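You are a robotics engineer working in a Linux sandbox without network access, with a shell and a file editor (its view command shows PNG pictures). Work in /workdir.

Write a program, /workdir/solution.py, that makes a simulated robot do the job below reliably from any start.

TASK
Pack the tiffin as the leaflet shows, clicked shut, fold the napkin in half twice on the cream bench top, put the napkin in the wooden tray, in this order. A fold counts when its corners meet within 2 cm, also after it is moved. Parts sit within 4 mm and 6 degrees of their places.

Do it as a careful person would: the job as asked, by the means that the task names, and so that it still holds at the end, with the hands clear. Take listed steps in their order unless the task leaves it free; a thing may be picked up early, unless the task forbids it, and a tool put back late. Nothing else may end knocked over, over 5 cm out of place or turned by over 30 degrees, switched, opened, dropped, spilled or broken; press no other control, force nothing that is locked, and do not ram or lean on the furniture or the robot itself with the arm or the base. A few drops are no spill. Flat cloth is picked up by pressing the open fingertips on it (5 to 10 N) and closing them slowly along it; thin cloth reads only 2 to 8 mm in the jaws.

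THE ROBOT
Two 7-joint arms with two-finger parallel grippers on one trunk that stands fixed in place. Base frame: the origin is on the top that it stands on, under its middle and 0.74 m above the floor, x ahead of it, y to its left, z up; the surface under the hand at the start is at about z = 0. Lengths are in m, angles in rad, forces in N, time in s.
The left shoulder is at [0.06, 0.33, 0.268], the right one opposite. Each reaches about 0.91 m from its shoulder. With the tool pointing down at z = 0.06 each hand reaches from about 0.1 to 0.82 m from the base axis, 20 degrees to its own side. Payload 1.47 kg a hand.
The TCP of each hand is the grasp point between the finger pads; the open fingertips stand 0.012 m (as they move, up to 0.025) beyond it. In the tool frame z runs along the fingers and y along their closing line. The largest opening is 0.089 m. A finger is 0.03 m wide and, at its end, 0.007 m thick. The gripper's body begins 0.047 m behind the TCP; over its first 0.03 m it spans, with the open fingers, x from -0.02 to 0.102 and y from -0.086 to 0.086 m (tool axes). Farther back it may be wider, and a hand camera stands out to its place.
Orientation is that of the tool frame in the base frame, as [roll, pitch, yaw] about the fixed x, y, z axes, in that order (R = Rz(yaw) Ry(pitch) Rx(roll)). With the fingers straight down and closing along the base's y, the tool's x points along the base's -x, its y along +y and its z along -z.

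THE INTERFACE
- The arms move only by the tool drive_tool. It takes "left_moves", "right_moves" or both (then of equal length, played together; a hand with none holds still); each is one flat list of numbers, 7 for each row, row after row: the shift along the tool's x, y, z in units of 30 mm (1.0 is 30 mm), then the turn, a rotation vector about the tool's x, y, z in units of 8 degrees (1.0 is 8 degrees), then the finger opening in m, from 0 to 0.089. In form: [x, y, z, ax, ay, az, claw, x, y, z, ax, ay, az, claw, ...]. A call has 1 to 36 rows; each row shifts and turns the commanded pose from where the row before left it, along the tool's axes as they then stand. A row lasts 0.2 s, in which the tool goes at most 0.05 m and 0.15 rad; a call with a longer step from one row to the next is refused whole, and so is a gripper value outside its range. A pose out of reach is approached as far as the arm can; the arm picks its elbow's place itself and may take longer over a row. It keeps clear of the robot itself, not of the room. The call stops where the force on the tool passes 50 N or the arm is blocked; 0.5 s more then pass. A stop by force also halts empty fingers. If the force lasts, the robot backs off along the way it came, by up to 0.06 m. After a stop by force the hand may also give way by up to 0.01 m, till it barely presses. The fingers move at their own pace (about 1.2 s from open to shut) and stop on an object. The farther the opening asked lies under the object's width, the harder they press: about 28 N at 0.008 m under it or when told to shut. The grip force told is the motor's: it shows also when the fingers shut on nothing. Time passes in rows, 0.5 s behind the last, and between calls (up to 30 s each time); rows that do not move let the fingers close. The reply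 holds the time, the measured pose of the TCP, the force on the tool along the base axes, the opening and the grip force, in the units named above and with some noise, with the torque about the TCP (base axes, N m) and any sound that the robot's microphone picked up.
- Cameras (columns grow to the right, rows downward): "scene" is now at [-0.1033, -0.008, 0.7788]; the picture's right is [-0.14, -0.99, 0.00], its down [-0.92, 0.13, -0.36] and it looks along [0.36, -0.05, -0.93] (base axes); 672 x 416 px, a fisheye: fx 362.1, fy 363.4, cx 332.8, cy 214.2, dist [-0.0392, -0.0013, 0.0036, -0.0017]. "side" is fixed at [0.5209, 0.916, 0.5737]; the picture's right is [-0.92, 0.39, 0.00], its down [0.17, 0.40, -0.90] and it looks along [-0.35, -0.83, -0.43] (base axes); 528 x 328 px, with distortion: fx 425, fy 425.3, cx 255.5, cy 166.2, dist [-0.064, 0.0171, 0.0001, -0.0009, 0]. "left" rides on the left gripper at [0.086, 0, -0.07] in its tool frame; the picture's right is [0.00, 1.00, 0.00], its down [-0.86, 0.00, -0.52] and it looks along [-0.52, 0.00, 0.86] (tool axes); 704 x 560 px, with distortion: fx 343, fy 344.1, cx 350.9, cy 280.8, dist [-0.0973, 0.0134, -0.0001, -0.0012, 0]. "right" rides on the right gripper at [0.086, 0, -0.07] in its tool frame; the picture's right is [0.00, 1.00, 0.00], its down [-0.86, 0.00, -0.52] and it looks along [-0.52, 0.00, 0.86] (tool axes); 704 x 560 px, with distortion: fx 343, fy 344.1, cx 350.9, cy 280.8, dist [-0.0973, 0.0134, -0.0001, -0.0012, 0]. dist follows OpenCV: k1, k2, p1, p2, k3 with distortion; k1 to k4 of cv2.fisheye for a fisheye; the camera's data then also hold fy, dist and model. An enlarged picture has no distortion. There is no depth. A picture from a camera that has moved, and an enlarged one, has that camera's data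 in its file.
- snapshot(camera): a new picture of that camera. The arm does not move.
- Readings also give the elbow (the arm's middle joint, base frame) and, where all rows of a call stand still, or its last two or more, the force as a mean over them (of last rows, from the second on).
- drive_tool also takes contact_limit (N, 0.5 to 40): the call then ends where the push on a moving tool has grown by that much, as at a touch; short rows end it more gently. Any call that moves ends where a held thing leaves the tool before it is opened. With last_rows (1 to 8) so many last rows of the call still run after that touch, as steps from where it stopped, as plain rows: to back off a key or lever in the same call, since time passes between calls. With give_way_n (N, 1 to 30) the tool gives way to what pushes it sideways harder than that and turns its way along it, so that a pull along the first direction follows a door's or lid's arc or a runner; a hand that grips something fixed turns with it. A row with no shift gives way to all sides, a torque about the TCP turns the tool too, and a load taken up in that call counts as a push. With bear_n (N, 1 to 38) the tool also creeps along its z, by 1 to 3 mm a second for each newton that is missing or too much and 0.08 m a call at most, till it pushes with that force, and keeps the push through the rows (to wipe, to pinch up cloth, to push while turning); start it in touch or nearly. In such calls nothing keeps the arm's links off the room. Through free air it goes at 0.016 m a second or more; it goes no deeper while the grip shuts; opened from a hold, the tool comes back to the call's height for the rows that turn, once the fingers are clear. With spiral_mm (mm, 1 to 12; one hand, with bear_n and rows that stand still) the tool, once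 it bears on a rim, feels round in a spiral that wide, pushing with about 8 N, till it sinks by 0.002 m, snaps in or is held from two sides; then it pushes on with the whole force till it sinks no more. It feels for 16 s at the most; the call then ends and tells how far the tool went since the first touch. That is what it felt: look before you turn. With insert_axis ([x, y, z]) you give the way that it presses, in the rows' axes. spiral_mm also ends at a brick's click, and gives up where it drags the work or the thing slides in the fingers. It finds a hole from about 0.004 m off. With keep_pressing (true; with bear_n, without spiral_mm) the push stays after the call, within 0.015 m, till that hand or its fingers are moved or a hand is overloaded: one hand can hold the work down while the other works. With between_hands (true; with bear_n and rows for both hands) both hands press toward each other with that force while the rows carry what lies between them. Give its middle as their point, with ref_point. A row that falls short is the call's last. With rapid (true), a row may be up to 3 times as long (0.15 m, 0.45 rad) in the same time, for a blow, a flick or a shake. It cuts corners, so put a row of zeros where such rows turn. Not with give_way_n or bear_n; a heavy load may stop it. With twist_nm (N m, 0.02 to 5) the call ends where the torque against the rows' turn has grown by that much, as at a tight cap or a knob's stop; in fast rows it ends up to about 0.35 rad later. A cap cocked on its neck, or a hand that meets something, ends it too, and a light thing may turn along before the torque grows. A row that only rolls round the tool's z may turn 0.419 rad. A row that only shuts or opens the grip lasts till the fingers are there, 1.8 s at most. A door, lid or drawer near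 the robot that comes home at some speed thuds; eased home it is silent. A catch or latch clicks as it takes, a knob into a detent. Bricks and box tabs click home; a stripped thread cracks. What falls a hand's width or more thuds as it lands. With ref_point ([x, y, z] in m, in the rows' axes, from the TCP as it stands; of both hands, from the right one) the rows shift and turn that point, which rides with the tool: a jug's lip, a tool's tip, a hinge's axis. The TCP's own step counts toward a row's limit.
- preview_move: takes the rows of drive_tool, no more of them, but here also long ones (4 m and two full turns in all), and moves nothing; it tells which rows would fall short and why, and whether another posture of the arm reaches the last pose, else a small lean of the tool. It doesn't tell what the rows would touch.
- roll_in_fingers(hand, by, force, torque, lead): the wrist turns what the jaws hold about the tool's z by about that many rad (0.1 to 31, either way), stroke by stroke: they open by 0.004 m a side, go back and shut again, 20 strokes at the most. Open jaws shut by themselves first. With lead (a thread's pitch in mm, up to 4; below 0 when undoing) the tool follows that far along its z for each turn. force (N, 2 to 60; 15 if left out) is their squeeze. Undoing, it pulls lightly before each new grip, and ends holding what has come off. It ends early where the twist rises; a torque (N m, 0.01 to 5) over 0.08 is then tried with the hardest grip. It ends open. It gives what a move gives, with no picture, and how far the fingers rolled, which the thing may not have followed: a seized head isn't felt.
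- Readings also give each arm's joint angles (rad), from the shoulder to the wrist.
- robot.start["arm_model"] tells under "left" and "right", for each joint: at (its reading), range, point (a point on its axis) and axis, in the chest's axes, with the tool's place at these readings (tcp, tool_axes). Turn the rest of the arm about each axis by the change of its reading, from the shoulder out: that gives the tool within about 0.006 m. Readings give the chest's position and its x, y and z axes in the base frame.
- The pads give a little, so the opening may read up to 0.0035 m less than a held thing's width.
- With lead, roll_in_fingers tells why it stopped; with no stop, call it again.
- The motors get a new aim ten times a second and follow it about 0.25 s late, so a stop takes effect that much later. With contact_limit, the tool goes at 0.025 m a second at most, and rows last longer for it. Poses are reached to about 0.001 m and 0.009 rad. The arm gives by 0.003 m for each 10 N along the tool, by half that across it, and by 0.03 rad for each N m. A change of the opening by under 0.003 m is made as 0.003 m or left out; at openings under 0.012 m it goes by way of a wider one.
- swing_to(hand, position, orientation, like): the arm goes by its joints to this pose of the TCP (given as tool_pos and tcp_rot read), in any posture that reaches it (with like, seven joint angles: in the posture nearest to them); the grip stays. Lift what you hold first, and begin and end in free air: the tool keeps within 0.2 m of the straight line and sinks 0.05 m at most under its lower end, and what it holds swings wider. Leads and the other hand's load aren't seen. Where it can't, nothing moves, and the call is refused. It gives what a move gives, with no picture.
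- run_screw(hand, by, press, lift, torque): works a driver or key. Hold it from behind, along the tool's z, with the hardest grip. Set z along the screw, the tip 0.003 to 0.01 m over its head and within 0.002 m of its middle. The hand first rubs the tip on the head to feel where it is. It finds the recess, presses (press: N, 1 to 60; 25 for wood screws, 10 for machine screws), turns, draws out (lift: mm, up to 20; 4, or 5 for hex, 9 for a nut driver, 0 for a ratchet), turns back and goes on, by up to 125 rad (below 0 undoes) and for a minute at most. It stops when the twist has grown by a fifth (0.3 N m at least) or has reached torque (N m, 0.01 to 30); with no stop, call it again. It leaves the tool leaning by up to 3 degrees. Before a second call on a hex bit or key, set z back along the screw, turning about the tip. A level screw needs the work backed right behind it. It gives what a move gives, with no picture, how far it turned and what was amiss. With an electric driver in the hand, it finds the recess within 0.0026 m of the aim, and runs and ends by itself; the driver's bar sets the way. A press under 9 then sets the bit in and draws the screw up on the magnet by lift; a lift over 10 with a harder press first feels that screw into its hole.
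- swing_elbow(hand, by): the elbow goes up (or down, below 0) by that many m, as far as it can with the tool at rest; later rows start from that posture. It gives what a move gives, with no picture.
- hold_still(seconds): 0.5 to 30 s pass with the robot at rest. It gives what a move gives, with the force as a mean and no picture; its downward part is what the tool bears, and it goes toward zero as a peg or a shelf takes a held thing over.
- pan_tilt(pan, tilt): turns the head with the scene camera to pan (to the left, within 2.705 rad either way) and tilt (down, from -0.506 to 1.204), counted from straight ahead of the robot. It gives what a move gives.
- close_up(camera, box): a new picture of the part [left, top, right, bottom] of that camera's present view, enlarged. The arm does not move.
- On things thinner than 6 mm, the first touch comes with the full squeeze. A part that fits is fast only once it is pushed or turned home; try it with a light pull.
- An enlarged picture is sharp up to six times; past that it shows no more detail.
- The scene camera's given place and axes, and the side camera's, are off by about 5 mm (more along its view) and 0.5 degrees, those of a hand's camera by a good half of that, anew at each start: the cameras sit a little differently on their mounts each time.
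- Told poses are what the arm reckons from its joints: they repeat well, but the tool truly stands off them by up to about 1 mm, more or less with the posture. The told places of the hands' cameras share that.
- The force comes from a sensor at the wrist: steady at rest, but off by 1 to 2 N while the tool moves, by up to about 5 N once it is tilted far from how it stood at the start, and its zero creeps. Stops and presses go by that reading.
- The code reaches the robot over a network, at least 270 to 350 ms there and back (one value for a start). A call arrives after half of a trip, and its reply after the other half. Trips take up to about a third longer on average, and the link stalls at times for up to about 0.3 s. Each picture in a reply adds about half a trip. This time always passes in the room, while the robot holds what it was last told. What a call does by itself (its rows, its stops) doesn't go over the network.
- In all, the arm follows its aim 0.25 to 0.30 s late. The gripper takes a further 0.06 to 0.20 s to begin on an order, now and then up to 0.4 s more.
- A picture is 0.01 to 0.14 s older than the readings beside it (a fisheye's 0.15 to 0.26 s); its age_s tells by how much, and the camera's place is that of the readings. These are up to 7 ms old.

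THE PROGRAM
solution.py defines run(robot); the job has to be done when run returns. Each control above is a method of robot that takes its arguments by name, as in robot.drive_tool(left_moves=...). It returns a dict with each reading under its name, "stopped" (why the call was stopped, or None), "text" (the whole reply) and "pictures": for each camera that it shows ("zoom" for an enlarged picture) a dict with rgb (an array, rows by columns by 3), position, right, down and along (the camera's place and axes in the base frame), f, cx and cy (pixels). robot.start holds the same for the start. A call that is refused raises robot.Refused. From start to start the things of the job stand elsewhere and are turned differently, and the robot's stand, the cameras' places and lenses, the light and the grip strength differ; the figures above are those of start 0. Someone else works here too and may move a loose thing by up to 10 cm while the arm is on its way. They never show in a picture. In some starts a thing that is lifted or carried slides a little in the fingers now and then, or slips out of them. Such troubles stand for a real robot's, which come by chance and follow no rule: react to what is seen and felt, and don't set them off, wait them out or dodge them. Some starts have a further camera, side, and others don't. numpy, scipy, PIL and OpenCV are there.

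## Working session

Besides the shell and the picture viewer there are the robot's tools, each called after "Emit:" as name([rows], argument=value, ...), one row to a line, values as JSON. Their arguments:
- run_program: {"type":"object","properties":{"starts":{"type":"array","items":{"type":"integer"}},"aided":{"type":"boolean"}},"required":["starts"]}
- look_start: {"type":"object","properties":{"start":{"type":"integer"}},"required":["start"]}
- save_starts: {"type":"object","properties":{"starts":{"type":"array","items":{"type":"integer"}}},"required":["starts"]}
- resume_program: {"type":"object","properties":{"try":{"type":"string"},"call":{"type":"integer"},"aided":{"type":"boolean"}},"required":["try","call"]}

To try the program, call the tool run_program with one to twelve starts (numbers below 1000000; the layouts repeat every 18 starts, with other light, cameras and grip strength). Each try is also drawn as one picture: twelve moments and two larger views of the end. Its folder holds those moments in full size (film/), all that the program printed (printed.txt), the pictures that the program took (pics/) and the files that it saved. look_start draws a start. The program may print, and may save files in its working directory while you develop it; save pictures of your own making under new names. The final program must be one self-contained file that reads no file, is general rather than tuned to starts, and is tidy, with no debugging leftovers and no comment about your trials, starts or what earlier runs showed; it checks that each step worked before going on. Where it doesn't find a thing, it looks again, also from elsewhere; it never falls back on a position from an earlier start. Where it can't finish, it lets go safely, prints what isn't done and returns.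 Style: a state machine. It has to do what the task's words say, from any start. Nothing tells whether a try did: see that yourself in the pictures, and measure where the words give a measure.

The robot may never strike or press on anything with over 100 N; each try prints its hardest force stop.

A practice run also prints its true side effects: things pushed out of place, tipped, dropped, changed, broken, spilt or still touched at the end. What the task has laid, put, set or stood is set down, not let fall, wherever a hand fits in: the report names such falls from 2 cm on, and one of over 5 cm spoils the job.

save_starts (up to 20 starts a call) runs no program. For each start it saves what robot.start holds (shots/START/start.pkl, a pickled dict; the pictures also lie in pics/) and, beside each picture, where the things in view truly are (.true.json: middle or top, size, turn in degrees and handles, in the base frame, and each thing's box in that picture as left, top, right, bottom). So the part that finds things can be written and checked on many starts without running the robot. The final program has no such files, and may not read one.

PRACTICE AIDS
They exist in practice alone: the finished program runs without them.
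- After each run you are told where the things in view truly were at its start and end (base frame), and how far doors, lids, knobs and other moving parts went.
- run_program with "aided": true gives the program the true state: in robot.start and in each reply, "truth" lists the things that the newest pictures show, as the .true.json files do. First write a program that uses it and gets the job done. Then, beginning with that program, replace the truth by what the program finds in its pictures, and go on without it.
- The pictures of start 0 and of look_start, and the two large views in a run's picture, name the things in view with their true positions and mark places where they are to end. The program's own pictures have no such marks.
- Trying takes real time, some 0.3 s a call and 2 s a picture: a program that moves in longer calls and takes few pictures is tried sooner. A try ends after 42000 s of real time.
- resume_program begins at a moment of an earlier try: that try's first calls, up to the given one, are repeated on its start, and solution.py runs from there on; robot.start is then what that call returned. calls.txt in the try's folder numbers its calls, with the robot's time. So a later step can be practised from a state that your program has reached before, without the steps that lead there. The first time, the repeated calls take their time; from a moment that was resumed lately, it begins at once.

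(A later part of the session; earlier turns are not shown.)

```bash
cd /workdir; wc -l src/*.py; cat src/10_base.py; cat src/30_move.py
```

```text
   139 src/10_base.py
   278 src/20_see.py
    69 src/25_shapes.py
   477 src/30_move.py
    60 src/35_eyes.py
    72 src/40_find.py
   186 src/42_things.py
   147 src/45_gingham.py
   236 src/50_scout.py
   413 src/55_pack.py
   498 src/60_napkin.py
   144 src/70_job.py
  2719 total
"""Packs the tiffin, folds the napkin twice and puts it in the tray.

Every thing is found in the robot's own pictures by fitting a model of its
outline. Arm moves are planned against a model of the robot and of what was
seen. The job is a state machine; each state checks its result before the
next one starts. Lengths are in m, angles in rad, poses are 4 x 4 matrices.
"""
from contextlib import suppress
from dataclasses import dataclass, replace
from functools import cached_property, partial
from itertools import islice, product

import cv2
import numpy as np
from scipy.spatial import KDTree
from scipy.spatial.transform import Rotation

DEG = np.pi / 180
X, Y, Z = np.eye(3)


class Setback(Exception):
    """A step did not work out and may be tried again."""


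class FellShort(Setback):
    """An arm did not get to where it was sent."""


class Slipped(Setback):
    """The held thing is no longer in the fingers."""


# ---------------------------------------------------------------- geometry
# These functions take single values or whole arrays of them.

def norm(vectors):
    return np.sqrt(np.einsum('...i,...i', vectors, vectors))


def unit(vectors):
    return vectors / (norm(vectors)[..., None] + 1e-12)


def vector(x, y, z=0.0):
    return np.stack(np.broadcast_arrays(x, y, z), -1).astype(float)


def towards(yaw):
    return vector(np.cos(yaw), np.sin(yaw))


def heading(direction):
    return np.arctan2(direction[..., 1], direction[..., 0])


def wrap(angle):
    return (angle + np.pi) % (2 * np.pi) - np.pi


def shift(offset):
    offset = np.asarray(offset, float)
    frame = np.tile(np.eye(4), offset.shape[:-1] + (1, 1))
    frame[..., :offset.shape[-1], 3] = offset
    return frame


def turn(axis, angle):
    cross = np.zeros(np.shape(axis)[:-1] + (4, 4))
    cross[..., [2, 0, 1], [1, 2, 0]], cross[..., [1, 2, 0], [2, 0, 1]] = axis, -axis
    angle = np.asarray(angle)[..., None, None]
    return np.eye(4) + np.sin(angle) * cross + (1 - np.cos(angle)) * (cross @ cross)


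def spin(rotation_vector):
    return turn(unit(rotation_vector), norm(rotation_vector))


def spin_of(frame):
    return Rotation.from_matrix(frame[..., :3, :3].reshape(-1, 3, 3)).as_rotvec().reshape(frame.shape[:-2] + (3,))


def pose(position, axes):
    frame = shift(position)
    frame[:3, :3] = axes
    return frame


def upright(position, yaw):
    return shift(position) @ turn(Z, yaw)


def place_of(frame):
    return frame[..., :3, 3].copy()


def yaw_of(frame):
    return heading(frame[..., :3, 0])


def turn_of(frame):
    return shift(-place_of(frame)) @ frame


def inverse(frame):
    return turn_of(frame).swapaxes(-1, -2) @ shift(-place_of(frame))


def apply(frame, points):
    points = np.asarray(points, float) @ frame[..., :3, :3].swapaxes(-1, -2)
    return points + (place_of(frame)[..., None, :] if points.ndim == frame.ndim else place_of(frame))


def raised(frame, height):
    return shift(vector(0, 0, height)) @ frame


def apart(first, second):
    return norm(place_of(first) - place_of(second))


def blend(first, last, share):
    step = inverse(first) @ last
    return first @ shift(share * place_of(step)) @ spin(share * spin_of(step))


def pointing(yaw, pitch=0.0):
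    """Fingers down, camera on the yaw side; with pitch the fingers lean to that side."""
    return turn(Z, yaw) @ turn(X, np.pi) @ turn(Y, pitch)


def finger_length(width):
    """How far the fingertips stand beyond the TCP at this opening."""
    return 0.0255 - 2.6 * (width - 0.018) ** 2


def by_tips(frame, width):
    """The tool pose that has the middle of its fingertips in this frame."""
    return frame @ shift(vector(0, 0, -finger_length(width)))

# ------------------------------------------------------------------ moving

OPEN = 0.089
CAMERA = np.array([0.086, 0.0, -0.07])
CAMERA_PITCH = 31 * DEG
GIVE = np.array([0.00015, 0.00015, 0.0003])    # of the arm, for each newton
SPRAWL = 0.00012    # how far each newton of a downward push drives the tool away from the shoulder
POSTURES = (0, 0), (1, 0), (-1, 0), (0, 1), (0, -1)
REST = {name: shift((0.42, y, 0.56)) @ pointing(0, 30 * DEG) for name, y in (('left', 0.44), ('right', -0.335))}

# Bodies are filled with balls: rows of x, y, z and radius.
NOBODY = np.array([[0, 0, 9.0, 0]])
MAST = np.array([[0, 0, 0.03, 0.055], [0, 0, 0.08, 0.04], [0.055, 0, 0.085, 0.03]]
                + [[-0.22 * (z - 0.08), 0, z, 0.025] for z in np.arange(0.12, 0.7, 0.04)])
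PALM = np.array([[0, y, -0.071, 0.024] for y in (-0.03, 0, 0.03)]
                + [[0, y, -0.1, 0.03] for y in (-0.023, 0.023)]
                + [[0, y, -0.132, 0.036] for y in (-0.015, 0.015)]
                + [[0.088, 0, -0.073, 0.021], [0.058, 0, -0.1, 0.013], [-0.045, 0, -0.1, 0.018],
                   [-0.045, 0, -0.125, 0.018], [0, 0, -0.17, 0.043], [0, 0, -0.21, 0.046], [0, 0, -0.255, 0.05]])
KNUCKLES = np.array([[0, y, -0.06, 0.016] for y in (-0.072, 0.072)])


def hand_balls(width):
    tip, half = finger_length(width), width / 2
    finger = [[x, half + 0.0035, tip - 0.0035, 0.0035] for x in (-0.006, 0.006)]
    finger += [[x, half + 0.005, tip - back, 0.005] for x in (-0.01, 0, 0.01) for back in (0.014, 0.024)]
    finger += [[x, half + 0.007, tip - 0.038, 0.008] for x in (-0.008, 0.008)]
    finger += [[0, half + 0.012, tip - 0.058, 0.015], [0, 0.8 * half + 0.03, tip - 0.07, 0.014],
               [0, 0.6 * half + 0.046, tip - 0.082, 0.014]]
    return np.vstack([finger, np.array(finger) * [1, -1, 1, 1], PALM])


def balls_at(centres, radii):
    return np.concatenate([centres, np.broadcast_to(radii, centres.shape[:-1])[..., None]], -1)


def moved_balls(frame, balls):
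    return balls_at(apply(frame, balls[:, :3]), balls[:, 3])


def joined(*bodies):
    return np.concatenate(bodies, -2)


def ball_gap(first, second):
    a, b = first[..., :3], second[..., :3]
    squares = norm(a)[..., None] ** 2 + norm(b)[..., None, :] ** 2 - 2 * a @ b.swapaxes(-1, -2)
    return (np.sqrt(abs(squares)) - first[..., 3:] - second[..., None, :, 3]).min((-1, -2))


def in_pieces(ways, step, angle):
    """Ways, which are lists of poses, cut alike into short, straight pieces."""
    ways = [np.broadcast_arrays(*way) for way in ways]
    fine = [[way[0]] for way in ways]
    for goals in list(zip(*ways))[1:]:
        starts = [way[-1] for way in fine]
        count = max(max(apart(a, b).max() / step, norm(spin_of(inverse(a) @ b)).max() / angle)
                    for a, b in zip(starts, goals))
        for way, start, goal in zip(fine, starts, goals):
            way += [blend(start, goal, share) for share in np.linspace(0, 1, int(count) + 2)[1:]]
    return fine


def choices(*values):
    """Every combination of the values, as one flat array for each of them."""
    return [some.ravel() for some in np.meshgrid(*values, indexing='ij')]


def best_of(gaps, merits, complaint):
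    """The number of the choice with the most merit among those that have clearance."""
    if not (gaps > 0).any():
        raise Setback(complaint)
    return np.where(gaps > 0, merits, -np.inf).argmax()


def outside(aside, above):
    """The distance from a body's side and top taken together, below 0 inside it."""
    return np.hypot(np.maximum(aside, 0), np.maximum(above, 0)) + np.minimum(np.maximum(aside, above), 0)


def local(frame, points):
    return np.moveaxis(apply(inverse(frame), points), -1, 0)


def as_moves(rows):
    """Each arm's rows of (pose, opening) in the robot's own form."""
    moves = {}
    for arm, some in rows.items():
        goals = np.array([arm.aim] + [goal for goal, _ in some])
        steps = inverse(goals[:-1]) @ goals[1:]
        moves[arm.name + '_moves'] = np.c_[place_of(steps) / 0.03, spin_of(steps) / (8 * DEG),
                                           [opening for _, opening in some]]
    return moves


def tube(top, outer, inner=-1, height=9):
    """An upright tube by the middle of its top, its radii and its height."""
    return *top, outer, inner, top[2] - height


class Room:
    """What the arms must keep clear of: the bench, upright tubes, the tray, the leaflet and the walls."""

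    def __init__(self):
        self.tubes = {'stands': [tube((0, 0, 0.012), 0.056), tube((0.06, 0.33, 0.012), 0.065),
                                 tube((0.06, -0.33, 0.012), 0.065)]}
        self.leaflet = self.tray = self.board = None
        self.front, self.right = 0.62, -0.44

    def gaps(self, points, ignore=()):
        gaps = [self.front - points[..., 0], points[..., 1] - self.right]
        for x, y, top, outer, inner, foot in sum((self.tubes[name] for name in self.tubes if name not in ignore), []):
            away, z = np.hypot(points[..., 0] - x, points[..., 1] - y), points[..., 2]
            gaps.append(outside(np.maximum(away - outer, inner - away), np.maximum(z - top, foot - z)))
        if self.tray is not None and 'tray' not in ignore:
            x, y, z = local(self.tray, points)
            beyond = outside(abs(x) - TRAY_HALF, abs(y) - TRAY_HALF)
            gaps.append(outside(np.maximum(beyond, -beyond - TRAY_WALL), z - TRAY_TOP))
        if self.leaflet is not None:
            x, y, z = local(self.leaflet, points)
            before = z * np.sin(LEAFLET_LEAN) - x * np.cos(LEAFLET_LEAN)
            gaps.append(np.max([before, abs(y) - LEAFLET_HALF, z - LEAFLET_TOP], axis=0))
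        return np.min(gaps, axis=0)

    def gap(self, balls, ignore=()):
        over_bench = np.where(balls[..., 3] < 0.012, 1.0, balls[..., 2] - BOARD_TOP)
        return (np.minimum(self.gaps(balls[..., :3], ignore), over_bench) - balls[..., 3]).min(-1)

    def off_ground(self, balls):
        """Whether all these balls keep out of the bench and the board."""
        x, y, z = local(self.board, balls[..., :3])
        beside = outside(abs(x) - BOARD_HALF[0], abs(y) - BOARD_HALF[1]) > balls[..., 3] + 0.002
        return (z - balls[..., 3] > np.where(beside, -0.002, BOARD_TOP - 0.001)).all(-1)

    def on_ground(self, point):
        """The point set down on the board or on the bench."""
        on_board = self.board is not None and (abs(local(self.board, point)[:2]) < BOARD_HALF).all()
        return vector(point[0], point[1], BOARD_TOP * on_board)

    def stances(self, point, radius):
        """The poses in which a round thing can stand at this point: level, or tilted over the edge of the board."""
        spot = local(self.board, point)[:2]
        off = np.sign(spot) * np.maximum(abs(spot) - BOARD_HALF + 0.005, 0)
        level = [shift(self.on_ground(point))]
        if not 0 < norm(off) < radius + 0.005:
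            return level
        tilt = np.arcsin(BOARD_TOP / (radius + max(norm(off) - 0.005, 0)))
        return level + [upright((*point[:2], radius * np.sin(tilt)), yaw_of(self.board) + heading(off)) @ turn(Y, tilt)]

    def free_top(self, points, ignore=()):
        """How far points on the bench lie from everything that stands on it."""
        gaps = [self.gaps(points * [1, 1, 0], ignore)]
        for name, frame, half in (('tray', self.tray, (TRAY_HALF, TRAY_HALF)), ('board', self.board, BOARD_HALF)):
            if frame is not None and name not in ignore:
                x, y, _ = local(frame, points)
                gaps.append(outside(abs(x) - half[0], abs(y) - half[1]))
        return np.min(gaps, axis=0)


class Arm:
    """One arm: its kinematics, its newest readings and the pose that it was last told."""

    def __init__(self, name, start):
        model, chest = start['arm_model'][name], np.array(start['chest position'])
        self.name = name
        self.at, self.limits = np.array(model['at']), np.array(model['range']) + [0.1, -0.1]
        self.pivots, self.axes = np.array(model['point']) + chest, unit(np.array(model['axis']))
        self.tool = pose(model['tcp'] + chest, Rotation.from_matrix(np.array(model['tool_axes']).T).as_matrix())
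        self.shoulder, self.sense = self.pivots[0], np.sign(self.axes[0, 2])
        self.read(start)
        self.aim, self.opening = self.pose, min(self.width, OPEN)
        self.load = np.zeros((0, 4))

    def read(self, reply):
        value = {key[len(self.name) + 1:]: reply[key] for key in reply if key.startswith(self.name + '_')}
        self.pose = pose(value['tool_pos'], Rotation.from_euler('xyz', value['tcp_rot']).as_matrix())
        self.joints, self.force = np.array(value['joint angles']), np.array(value['force'])
        self.width = value['grip_width']

    def chain(self, joints):
        """The tool pose, and a point and the direction of each joint's axis."""
        turns = turn(self.axes, joints - self.at)
        turns[..., :3, 3] = self.pivots - np.einsum('...ij,...j', turns[..., :3, :3], self.pivots)
        for i in range(1, 7):
            turns[..., i, :, :] = turns[..., i - 1, :, :] @ turns[..., i, :, :]
        pivots, axes = (np.einsum('...ij,...j', turns[..., :3, :3], some) for some in (self.pivots, self.axes))
        return turns[..., 6, :, :] @ self.tool, pivots + place_of(turns), axes

    def solve(self, goals, seeds):
        """Joint angles near the seeds for a row of goals, and which of them reach their goal."""
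        joints, missed, busy = seeds.copy(), np.ones(len(seeds)), np.arange(len(seeds))
        for _ in range(30):
            tool, pivots, axes = self.chain(joints[busy])
            error = np.c_[place_of(goals[busy]) - place_of(tool), 0.3 * spin_of(goals[busy] @ inverse(tool))]
            effects = np.concatenate([np.cross(axes, place_of(tool)[:, None] - pivots), 0.3 * axes], -1)
            weights = np.linalg.solve(effects.swapaxes(1, 2) @ effects + 1e-4 * np.eye(6), error[..., None])
            step = (effects @ weights)[..., 0]
            size, missed[busy] = abs(step).max(1), norm(error)
            joints[busy] = np.clip(joints[busy] + step / np.maximum(1, 2 * size[:, None]), *self.limits.T)
            busy = busy[size > 0.004]
            if not len(busy):
                break
        return joints, missed < 0.002

    def seeds(self, goals, swing=0, twist=0):
        """Rough joint angles for a row of goals, with the elbow swung aside or the wrist twisted over."""
        wrists = apply(goals, -0.2 * Z) - self.shoulder
        near = (norm(wrists[:, :2]) < 0.27)[:, None]
        if twist:
            seeds = np.where(near, [0, 0, 0, 2.6, 2.6 * twist, -0.5, 0], [0, 0.3, 0, 2.0, 2.8 * twist, -1.1, 0])
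        else:
            seeds = np.where(near, [0, -0.5, 0.9 * swing, 2.6, 0, 1.1, 0], [0, 0, 0.6 * swing, 2.0, 0, 1.1, 0])
        seeds[:, 0] = self.sense * heading(wrists) - seeds[:, 2]
        seeds[:, 6] = np.clip(self.sense * yaw_of(inverse(self.chain(seeds)[0]) @ goals), -2.8, 2.8)
        return seeds

    def leeway(self, joints):
< truncated lines 372-374 >
...um(joints[..., 3] - 0.55, 0))

    def balls(self, joints, width):
        """Balls for the column, the upper arm, the forearm, the open knuckles, and the hand with its load."""
        tool, pivots, axes = self.chain(joints)
        (shoulder, bend, elbow, wrist), axes = np.moveaxis(pivots, -2, 0)[1:5], np.moveaxis(axes, -2, 0)
        forward, inward = axes[4] * np.sign((axes[4] * (wrist - elbow)).sum(-1, keepdims=True)), self.sense * axes[1]
        column = [shoulder * [1, 1, 0] + z * Z for z in (0.03, 0.08, 0.13, 0.18, 0.23)]
        column += [shoulder + side * inward for side in (-0.04, 0, 0.05, 0.095)]
        upper = [shoulder + share * (bend - shoulder) + side * inward
                 for share, side in ((0.2, 0.095), (0.4, 0.07), (0.5, 0), (0.7, 0), (0.9, 0))]
        upper += [elbow + side * axes[3] for side in (-0.035, 0.035)]
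        fore = [wrist - back * forward for back in (0.14, 0.2, 0.26)]
        fore += [wrist - back * forward + side * axes[5] for back in (0, 0.07) for side in (-0.035, 0.035)]
        return (balls_at(np.stack(column, -2), 0.051), balls_at(np.stack(upper, -2), [0.052] * 5 + [0.06] * 2),
                balls_at(np.stack(fore, -2), 0.05), moved_balls(tool, KNUCKLES),
                moved_balls(tool, np.vstack([hand_balls(width), self.load])))

    def body(self, joints=None, width=None):
        return joined(*(self.balls(self.joints, self.width) if joints is None else self.balls(joints, width)))


class Mover:
    """Plans and makes the moves of both arms."""

    def __init__(self, robot):
        self.robot = robot
        self.arms = self.left, self.right = Arm('left', robot.start), Arm('right', robot.start)
        self.room = Room()
        self.resting = {arm: self.plan(arm, [REST[arm.name]], OPEN, partner=NOBODY)[1][0] for arm in self.arms}
        self.room.right = min(self.room.right, self.right.body()[:, 1].min() - 0.08)
        self.heard = ''

    def call(self, control, **arguments):
        try:
            reply = getattr(self.robot, control)(**arguments)
        except self.robot.Refused as refusal:
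            raise Setback(f'{control} was refused: {refusal}') from None
        for arm in self.arms:
            if arm.name + '_tool_pos' in reply:
                arm.read(reply)
        self.heard += ' '.join(line for line in reply['text'].splitlines() if line.startswith('heard'))
        return reply

    def other(self, arm):
        return self.right if arm is self.left else self.left

    def gap(self, arm, joints, width, ignore, partner):
        """The least clearance of the arm in these postures; its hand may come closer than its links."""
        column, upper, fore, knuckles, hand = arm.balls(joints, width)
        links, wide = joined(upper, fore), joined(knuckles, hand)
        return np.min([self.room.gap(hand, ignore), self.room.gap(links) - 0.01,
                       ball_gap(wide, joined(column, upper)) - 0.02, ball_gap(wide, MAST) - 0.012,
                       ball_gap(links, MAST) - 0.015, ball_gap(fore, column) + 0.01,
                       ball_gap(joined(column, links, wide), partner) - 0.02], axis=0)

    def trace(self, arm, way, width, ignore=(), partner=None, posture=None):
        """Follows a way whose poses are rows of choices. Gives each choice's clearance and joint angles."""
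        way = np.array([goals if goals.ndim == 3 else goals[None] for goals in way])
        partner = self.other(arm).body() if partner is None else partner
        partner = np.broadcast_to(partner, way.shape[:2] + partner.shape[-2:])
        best, traces = np.full(way.shape[1], -1.0), np.zeros(way.shape[:2] + (7,))
        cramped = (norm(apply(way, -0.2 * Z)[..., :2] - arm.shoulder[:2]) < 0.25).any(0)
        for swing, twist in POSTURES[:5 if posture is None else 1]:
            gaps, joints = np.where((best < 0.015) & (cramped | (not twist)), 1.0, -1.0), np.zeros_like(traces)
            joints[-1] = arm.seeds(way[0], swing, twist) if posture is None else posture
            for i, goals in enumerate(way):
                live = gaps > np.maximum(best, 0)
                if not live.any():
                    break
                joints[i, live], reached = arm.solve(goals[live], joints[i - 1, live])
                found = np.where(reached, self.gap(arm, joints[i, live], width, ignore, partner[i, live]), -1)
                gaps[live] = np.min([gaps[live], found, arm.leeway(joints[i, live])], axis=0)
            better = gaps > np.where(best > 0, best + 0.003 + 0.005 * abs(twist), 0)
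            best[better], traces[:, better] = gaps[better], joints[:, better]
        return best, traces

    def plan(self, arm, way, width, ignore=(), partner=None, posture=None):
        """For each choice of way: its clearance, below 0 where there is none, and the posture to begin in."""
        gaps, traces = self.trace(arm, in_pieces([way], 0.08, 0.5)[0], width, ignore, partner, posture)
        return gaps, traces[0]

    def plan_both(self, ways, width, ignore=()):
        """The same for both arms moving side by side."""
        left_way, right_way = map(np.array, in_pieces(ways, 0.1, 0.6))
        gaps, left = self.trace(self.left, left_way, width, ignore, NOBODY)
        live, right = gaps > 0, np.zeros_like(left)
        both, right[:, live] = self.trace(self.right, right_way[:, live], width, ignore,
                                          self.left.body(left[:, live], width))
        gaps[live] = np.minimum(gaps[live], both)
        return gaps, np.stack([left[0], right[0]], 1)

    def choose(self, ways, width, merits, ignore=(), clearance=0.0, favour=0.05):
        """The arm that can go all these ways while the other rests, its best choice and the posture to begin in."""
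        plans = [[self.plan(arm, way, width, ignore, other.body(self.resting[other], OPEN)) for way in ways]
                 for arm, other in zip(self.arms, self.arms[::-1])]
        gaps = np.array([np.min([gaps for gaps, _ in some], axis=0) for some in plans]) - clearance
        if not (gaps > 0).any():
            return None
        strain = np.array([sum(abs(postures[:, 4]) for _, postures in some) for some in plans])
        merits = merits + np.minimum(gaps, 0.015) - 0.003 * strain + [[favour], [0]]
        which, best = divmod(np.where(gaps > 0, merits, -np.inf).argmax(), gaps.shape[1])
        return self.arms[which], best, plans[which][0][1][best]

    def rows(self, rows, **options):
        """Plays rows of (pose, opening) for one arm or both. Tells whether a touch ended them."""
        moves = as_moves(rows)
        stopped = None
        for first in range(0, len(next(iter(moves.values()))), 36):
            part = {key: some[first:first + 36].ravel().tolist() for key, some in moves.items()}
            stopped = self.call('drive_tool', **part, **options)['stopped']
            for arm, some in rows.items():
                arm.aim, arm.opening = some[:first + 36][-1]
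            if stopped:
                break
        missed = any(apart(arm.pose, arm.aim) > 0.014 + 0.0005 * norm(arm.force) for arm in rows)
        for arm in rows:
            if stopped or 'bear_n' in options or apart(arm.pose, arm.aim) > 0.003 + 0.001 * norm(arm.force):
                arm.aim = shift(-0.0003 * arm.force) @ arm.pose
        return self.judge(stopped, missed and 'bear_n' not in options, options)

    @staticmethod
    def judge(stopped, missed, options=()):
        if stopped and 'left the tool' in stopped:
            raise Slipped('it slipped out of the fingers')
        if stopped and ('spiral_mm' in options or 'contact_limit' in options and 'force' in stopped):
            return True
        if stopped or missed:
            raise FellShort(f'a move fell short ({stopped or "out of reach"})')
        return False

    def drive(self, ways, step=0.035, **options):
        """Moves one arm or both in straight lines through their goals, side by side."""
        fine = in_pieces([[arm.aim, *way] for arm, way in ways.items()], step, 0.12)
        return self.rows({arm: [(goal, arm.opening) for goal in way[1:]] for arm, way in zip(ways, fine)}, **options)

    def go(self, arm, *goals, **options):
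        return self.drive({arm: goals}, **options)

    def lift(self, arm, height, **options):
        return self.go(arm, raised(arm.aim, height), **options)

    def feel(self, arm, goal, force=4, step=0.002):
        """Creeps to the goal. Tells whether the hand touched something on the way."""
        return self.go(arm, goal, step=step, contact_limit=force)

    def push(self, arm):
        """Pushes straight down, ever harder till something clicks, and eases off. Tells whether it clicked."""
        self.heard, start = '', arm.pose
        inward = unit((arm.shoulder - place_of(start)) * [1, 1, 0])
        for wanted in (6, 13, 20, 27, 33, 38, 42, 44, 44):
            more = wanted - arm.force[2]
            astray = (arm.force * GIVE + place_of(start) - place_of(arm.pose)) * [1, 1, 0]
            step = astray + more * (SPRAWL * inward - GIVE * Z)
            self.rows({arm: [(shift(step) @ arm.aim, arm.opening)] * 2})
            self.note('push', wanted, np.round(arm.force, 1), np.round(1000 * (place_of(arm.pose) - place_of(start)), 1), self.heard)
            if self.heard or arm.pose[2, 3] < start[2, 3] - 0.012:
                break
        with suppress(Slipped):
            self.rows({arm: [(blend(arm.aim, start, share), arm.opening) for share in (0.3, 0.6, 1, 1)]})
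        return bool(self.heard)

    def line_up(self, arm, goal):
        """Takes out what the tool still stands aside of the goal."""
        for _ in range(3):
            aside = (place_of(goal) - place_of(arm.pose))[:2]
            if norm(aside) > 0.0006:
                self.rows({arm: [(shift(0.8 * aside) @ arm.aim, arm.opening)] * 3})

    def grip(self, arm, opening):
        if opening != arm.opening:
            self.rows({arm: [(arm.aim, opening)] * 2})

    def swing(self, arm, goal, joints, splits=2):
        """Moves by the joints; if that is refused, in halves or at last by rows. Tells whether it got there."""
        angles = Rotation.from_matrix(goal[:3, :3]).as_euler('xyz')
        try:
            reply = self.call('swing_to', hand=arm.name, position=goal[:3, 3].tolist(),
                              orientation=angles.tolist(), like=joints.tolist())
        except Setback:
            halves = np.linspace(arm.joints, joints, 3)[1:]
            goals = arm.chain(halves[0])[0], goal
            if splits:
                return all(self.swing(arm, *stop, splits - 1) for stop in zip(goals, halves))
            return abs(joints - arm.joints).max() < 0.5 and not self.go(arm, *goals)
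        missed = apart(arm.pose, goal) > 0.01
        arm.aim = arm.pose if missed or reply['stopped'] else goal
        self.judge(reply['stopped'], missed)
        return True

    def swing_stops(self, arm, postures, margin, ignore):
        """Postures that split a swing through these into pieces that keep near their lines; None if not clear."""
        legs = [np.linspace(first, last, int(abs(last - first).max() / 0.07) + 3)
                for first, last in zip(postures, postures[1:])]
        way = np.vstack(legs)
        hand, ramp = arm.balls(way, arm.opening)[-1], 0.002 * np.arange(len(way)) - 0.004
        gaps = np.minimum(self.gap(arm, way, arm.opening, ignore, self.other(arm).body()), hand[..., 2].min(1) - 0.055)
        ends = np.minimum(gaps[[0, -1]], 0)
        if (gaps < np.minimum(np.minimum(ends[0] + ramp, ends[1] + ramp[::-1]), margin))[1:-1].any():
            return None
        stops = []
        for leg in legs:
            tools = place_of(arm.chain(leg)[0])
            bulge = norm(np.cross(tools - tools[0], unit(tools[-1] - tools[0]))).max()
            sag = min(tools[0, 2], tools[-1, 2]) - tools[:, 2].min()
            stops += list(np.linspace(leg[0], leg[-1], int(max(bulge / 0.12, sag / 0.03)) + 2)[1:])
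        return stops

    def routes(self, arm, goal, joints, ignore, ceiling):
        """Clear ways to the goal, the plainest first: how far to rise, the postures to swing to, how far to sink."""
        heights, partner = np.array([0, 0.05, 0.1, 0.16, 0.24]), self.other(arm).body()
        ends = []
        for frame, posture in ((arm.pose, arm.joints), (goal, joints)):
            postures, reached = arm.solve(raised(frame, heights), np.tile(posture, (5, 1)))
            clear = reached & (self.gap(arm, postures, arm.opening, ignore, partner) > -0.005)
            clear = (clear & (frame[2, 3] + heights < ceiling)) | (heights == 0)
            ends.append(list(zip(heights, postures[np.logical_and.accumulate(clear)])))
        pairs = sorted(product(*ends), key=lambda pair: pair[0][0] + pair[1][0])
        detours = np.random.default_rng(0).normal(size=(40, 7)) * np.linspace(0.15, 0.7, 40)[:, None]
        for margin, asides in ((0.02, [None]), (0.01, [None]), (0.01, detours), (0.002, [None])):
            for aside, ((rise, first), (drop, last)) in product(asides, pairs[::1 if len(asides) == 1 else 4]):
                vias = [] if aside is None else [np.clip((first + last) / 2 + aside, *arm.limits.T)]
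                stops = self.swing_stops(arm, [first, *vias, last], margin, ignore)
                if stops:
                    yield rise, stops, drop

    def travel(self, arm, goal, joints=None, ignore=()):
        """Swings to the goal through free air, by another way where one is refused."""
        if joints is None:
            (gap,), (joints,) = self.plan(arm, [goal], arm.opening, ignore)
            if gap <= 0:
                raise Setback('a pose is out of reach')
        ceiling = max(arm.pose[2, 3], goal[2, 3]) + 0.25
        for tried in range(6):
            route = next(islice(self.routes(arm, goal, joints, ignore, ceiling), tried * tried, None), None)
            if route is None:
                break
            rise, postures, drop = route
            goals = [arm.chain(posture)[0] for posture in postures[:-1]] + [raised(goal, drop)]
            with suppress(FellShort):
                if rise:
                    self.lift(arm, rise)
                if all(self.swing(arm, *stop) for stop in zip(goals, postures)):
                    return self.go(arm, goal) if drop else None
        if self.plan(arm, [arm.aim, goal], arm.opening, ignore, posture=arm.joints)[0][0] <= 0:
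            raise Setback('there is no clear way for the arm')
        return self.go(arm, goal)

    def rest(self, arm):
        if apart(arm.pose, REST[arm.name]) > 0.01:
            self.travel(arm, REST[arm.name], self.resting[arm])


def viewing(point, yaw, distance, lean):
    """The tool pose whose camera stands on the yaw side of the point and looks at it, leaning so far."""
    eye = upright(point, yaw) @ shift(vector(distance * np.sin(lean), 0, distance * np.cos(lean)))
    return eye @ pointing(0, CAMERA_PITCH - lean - 13 * DEG) @ shift(-CAMERA)
```

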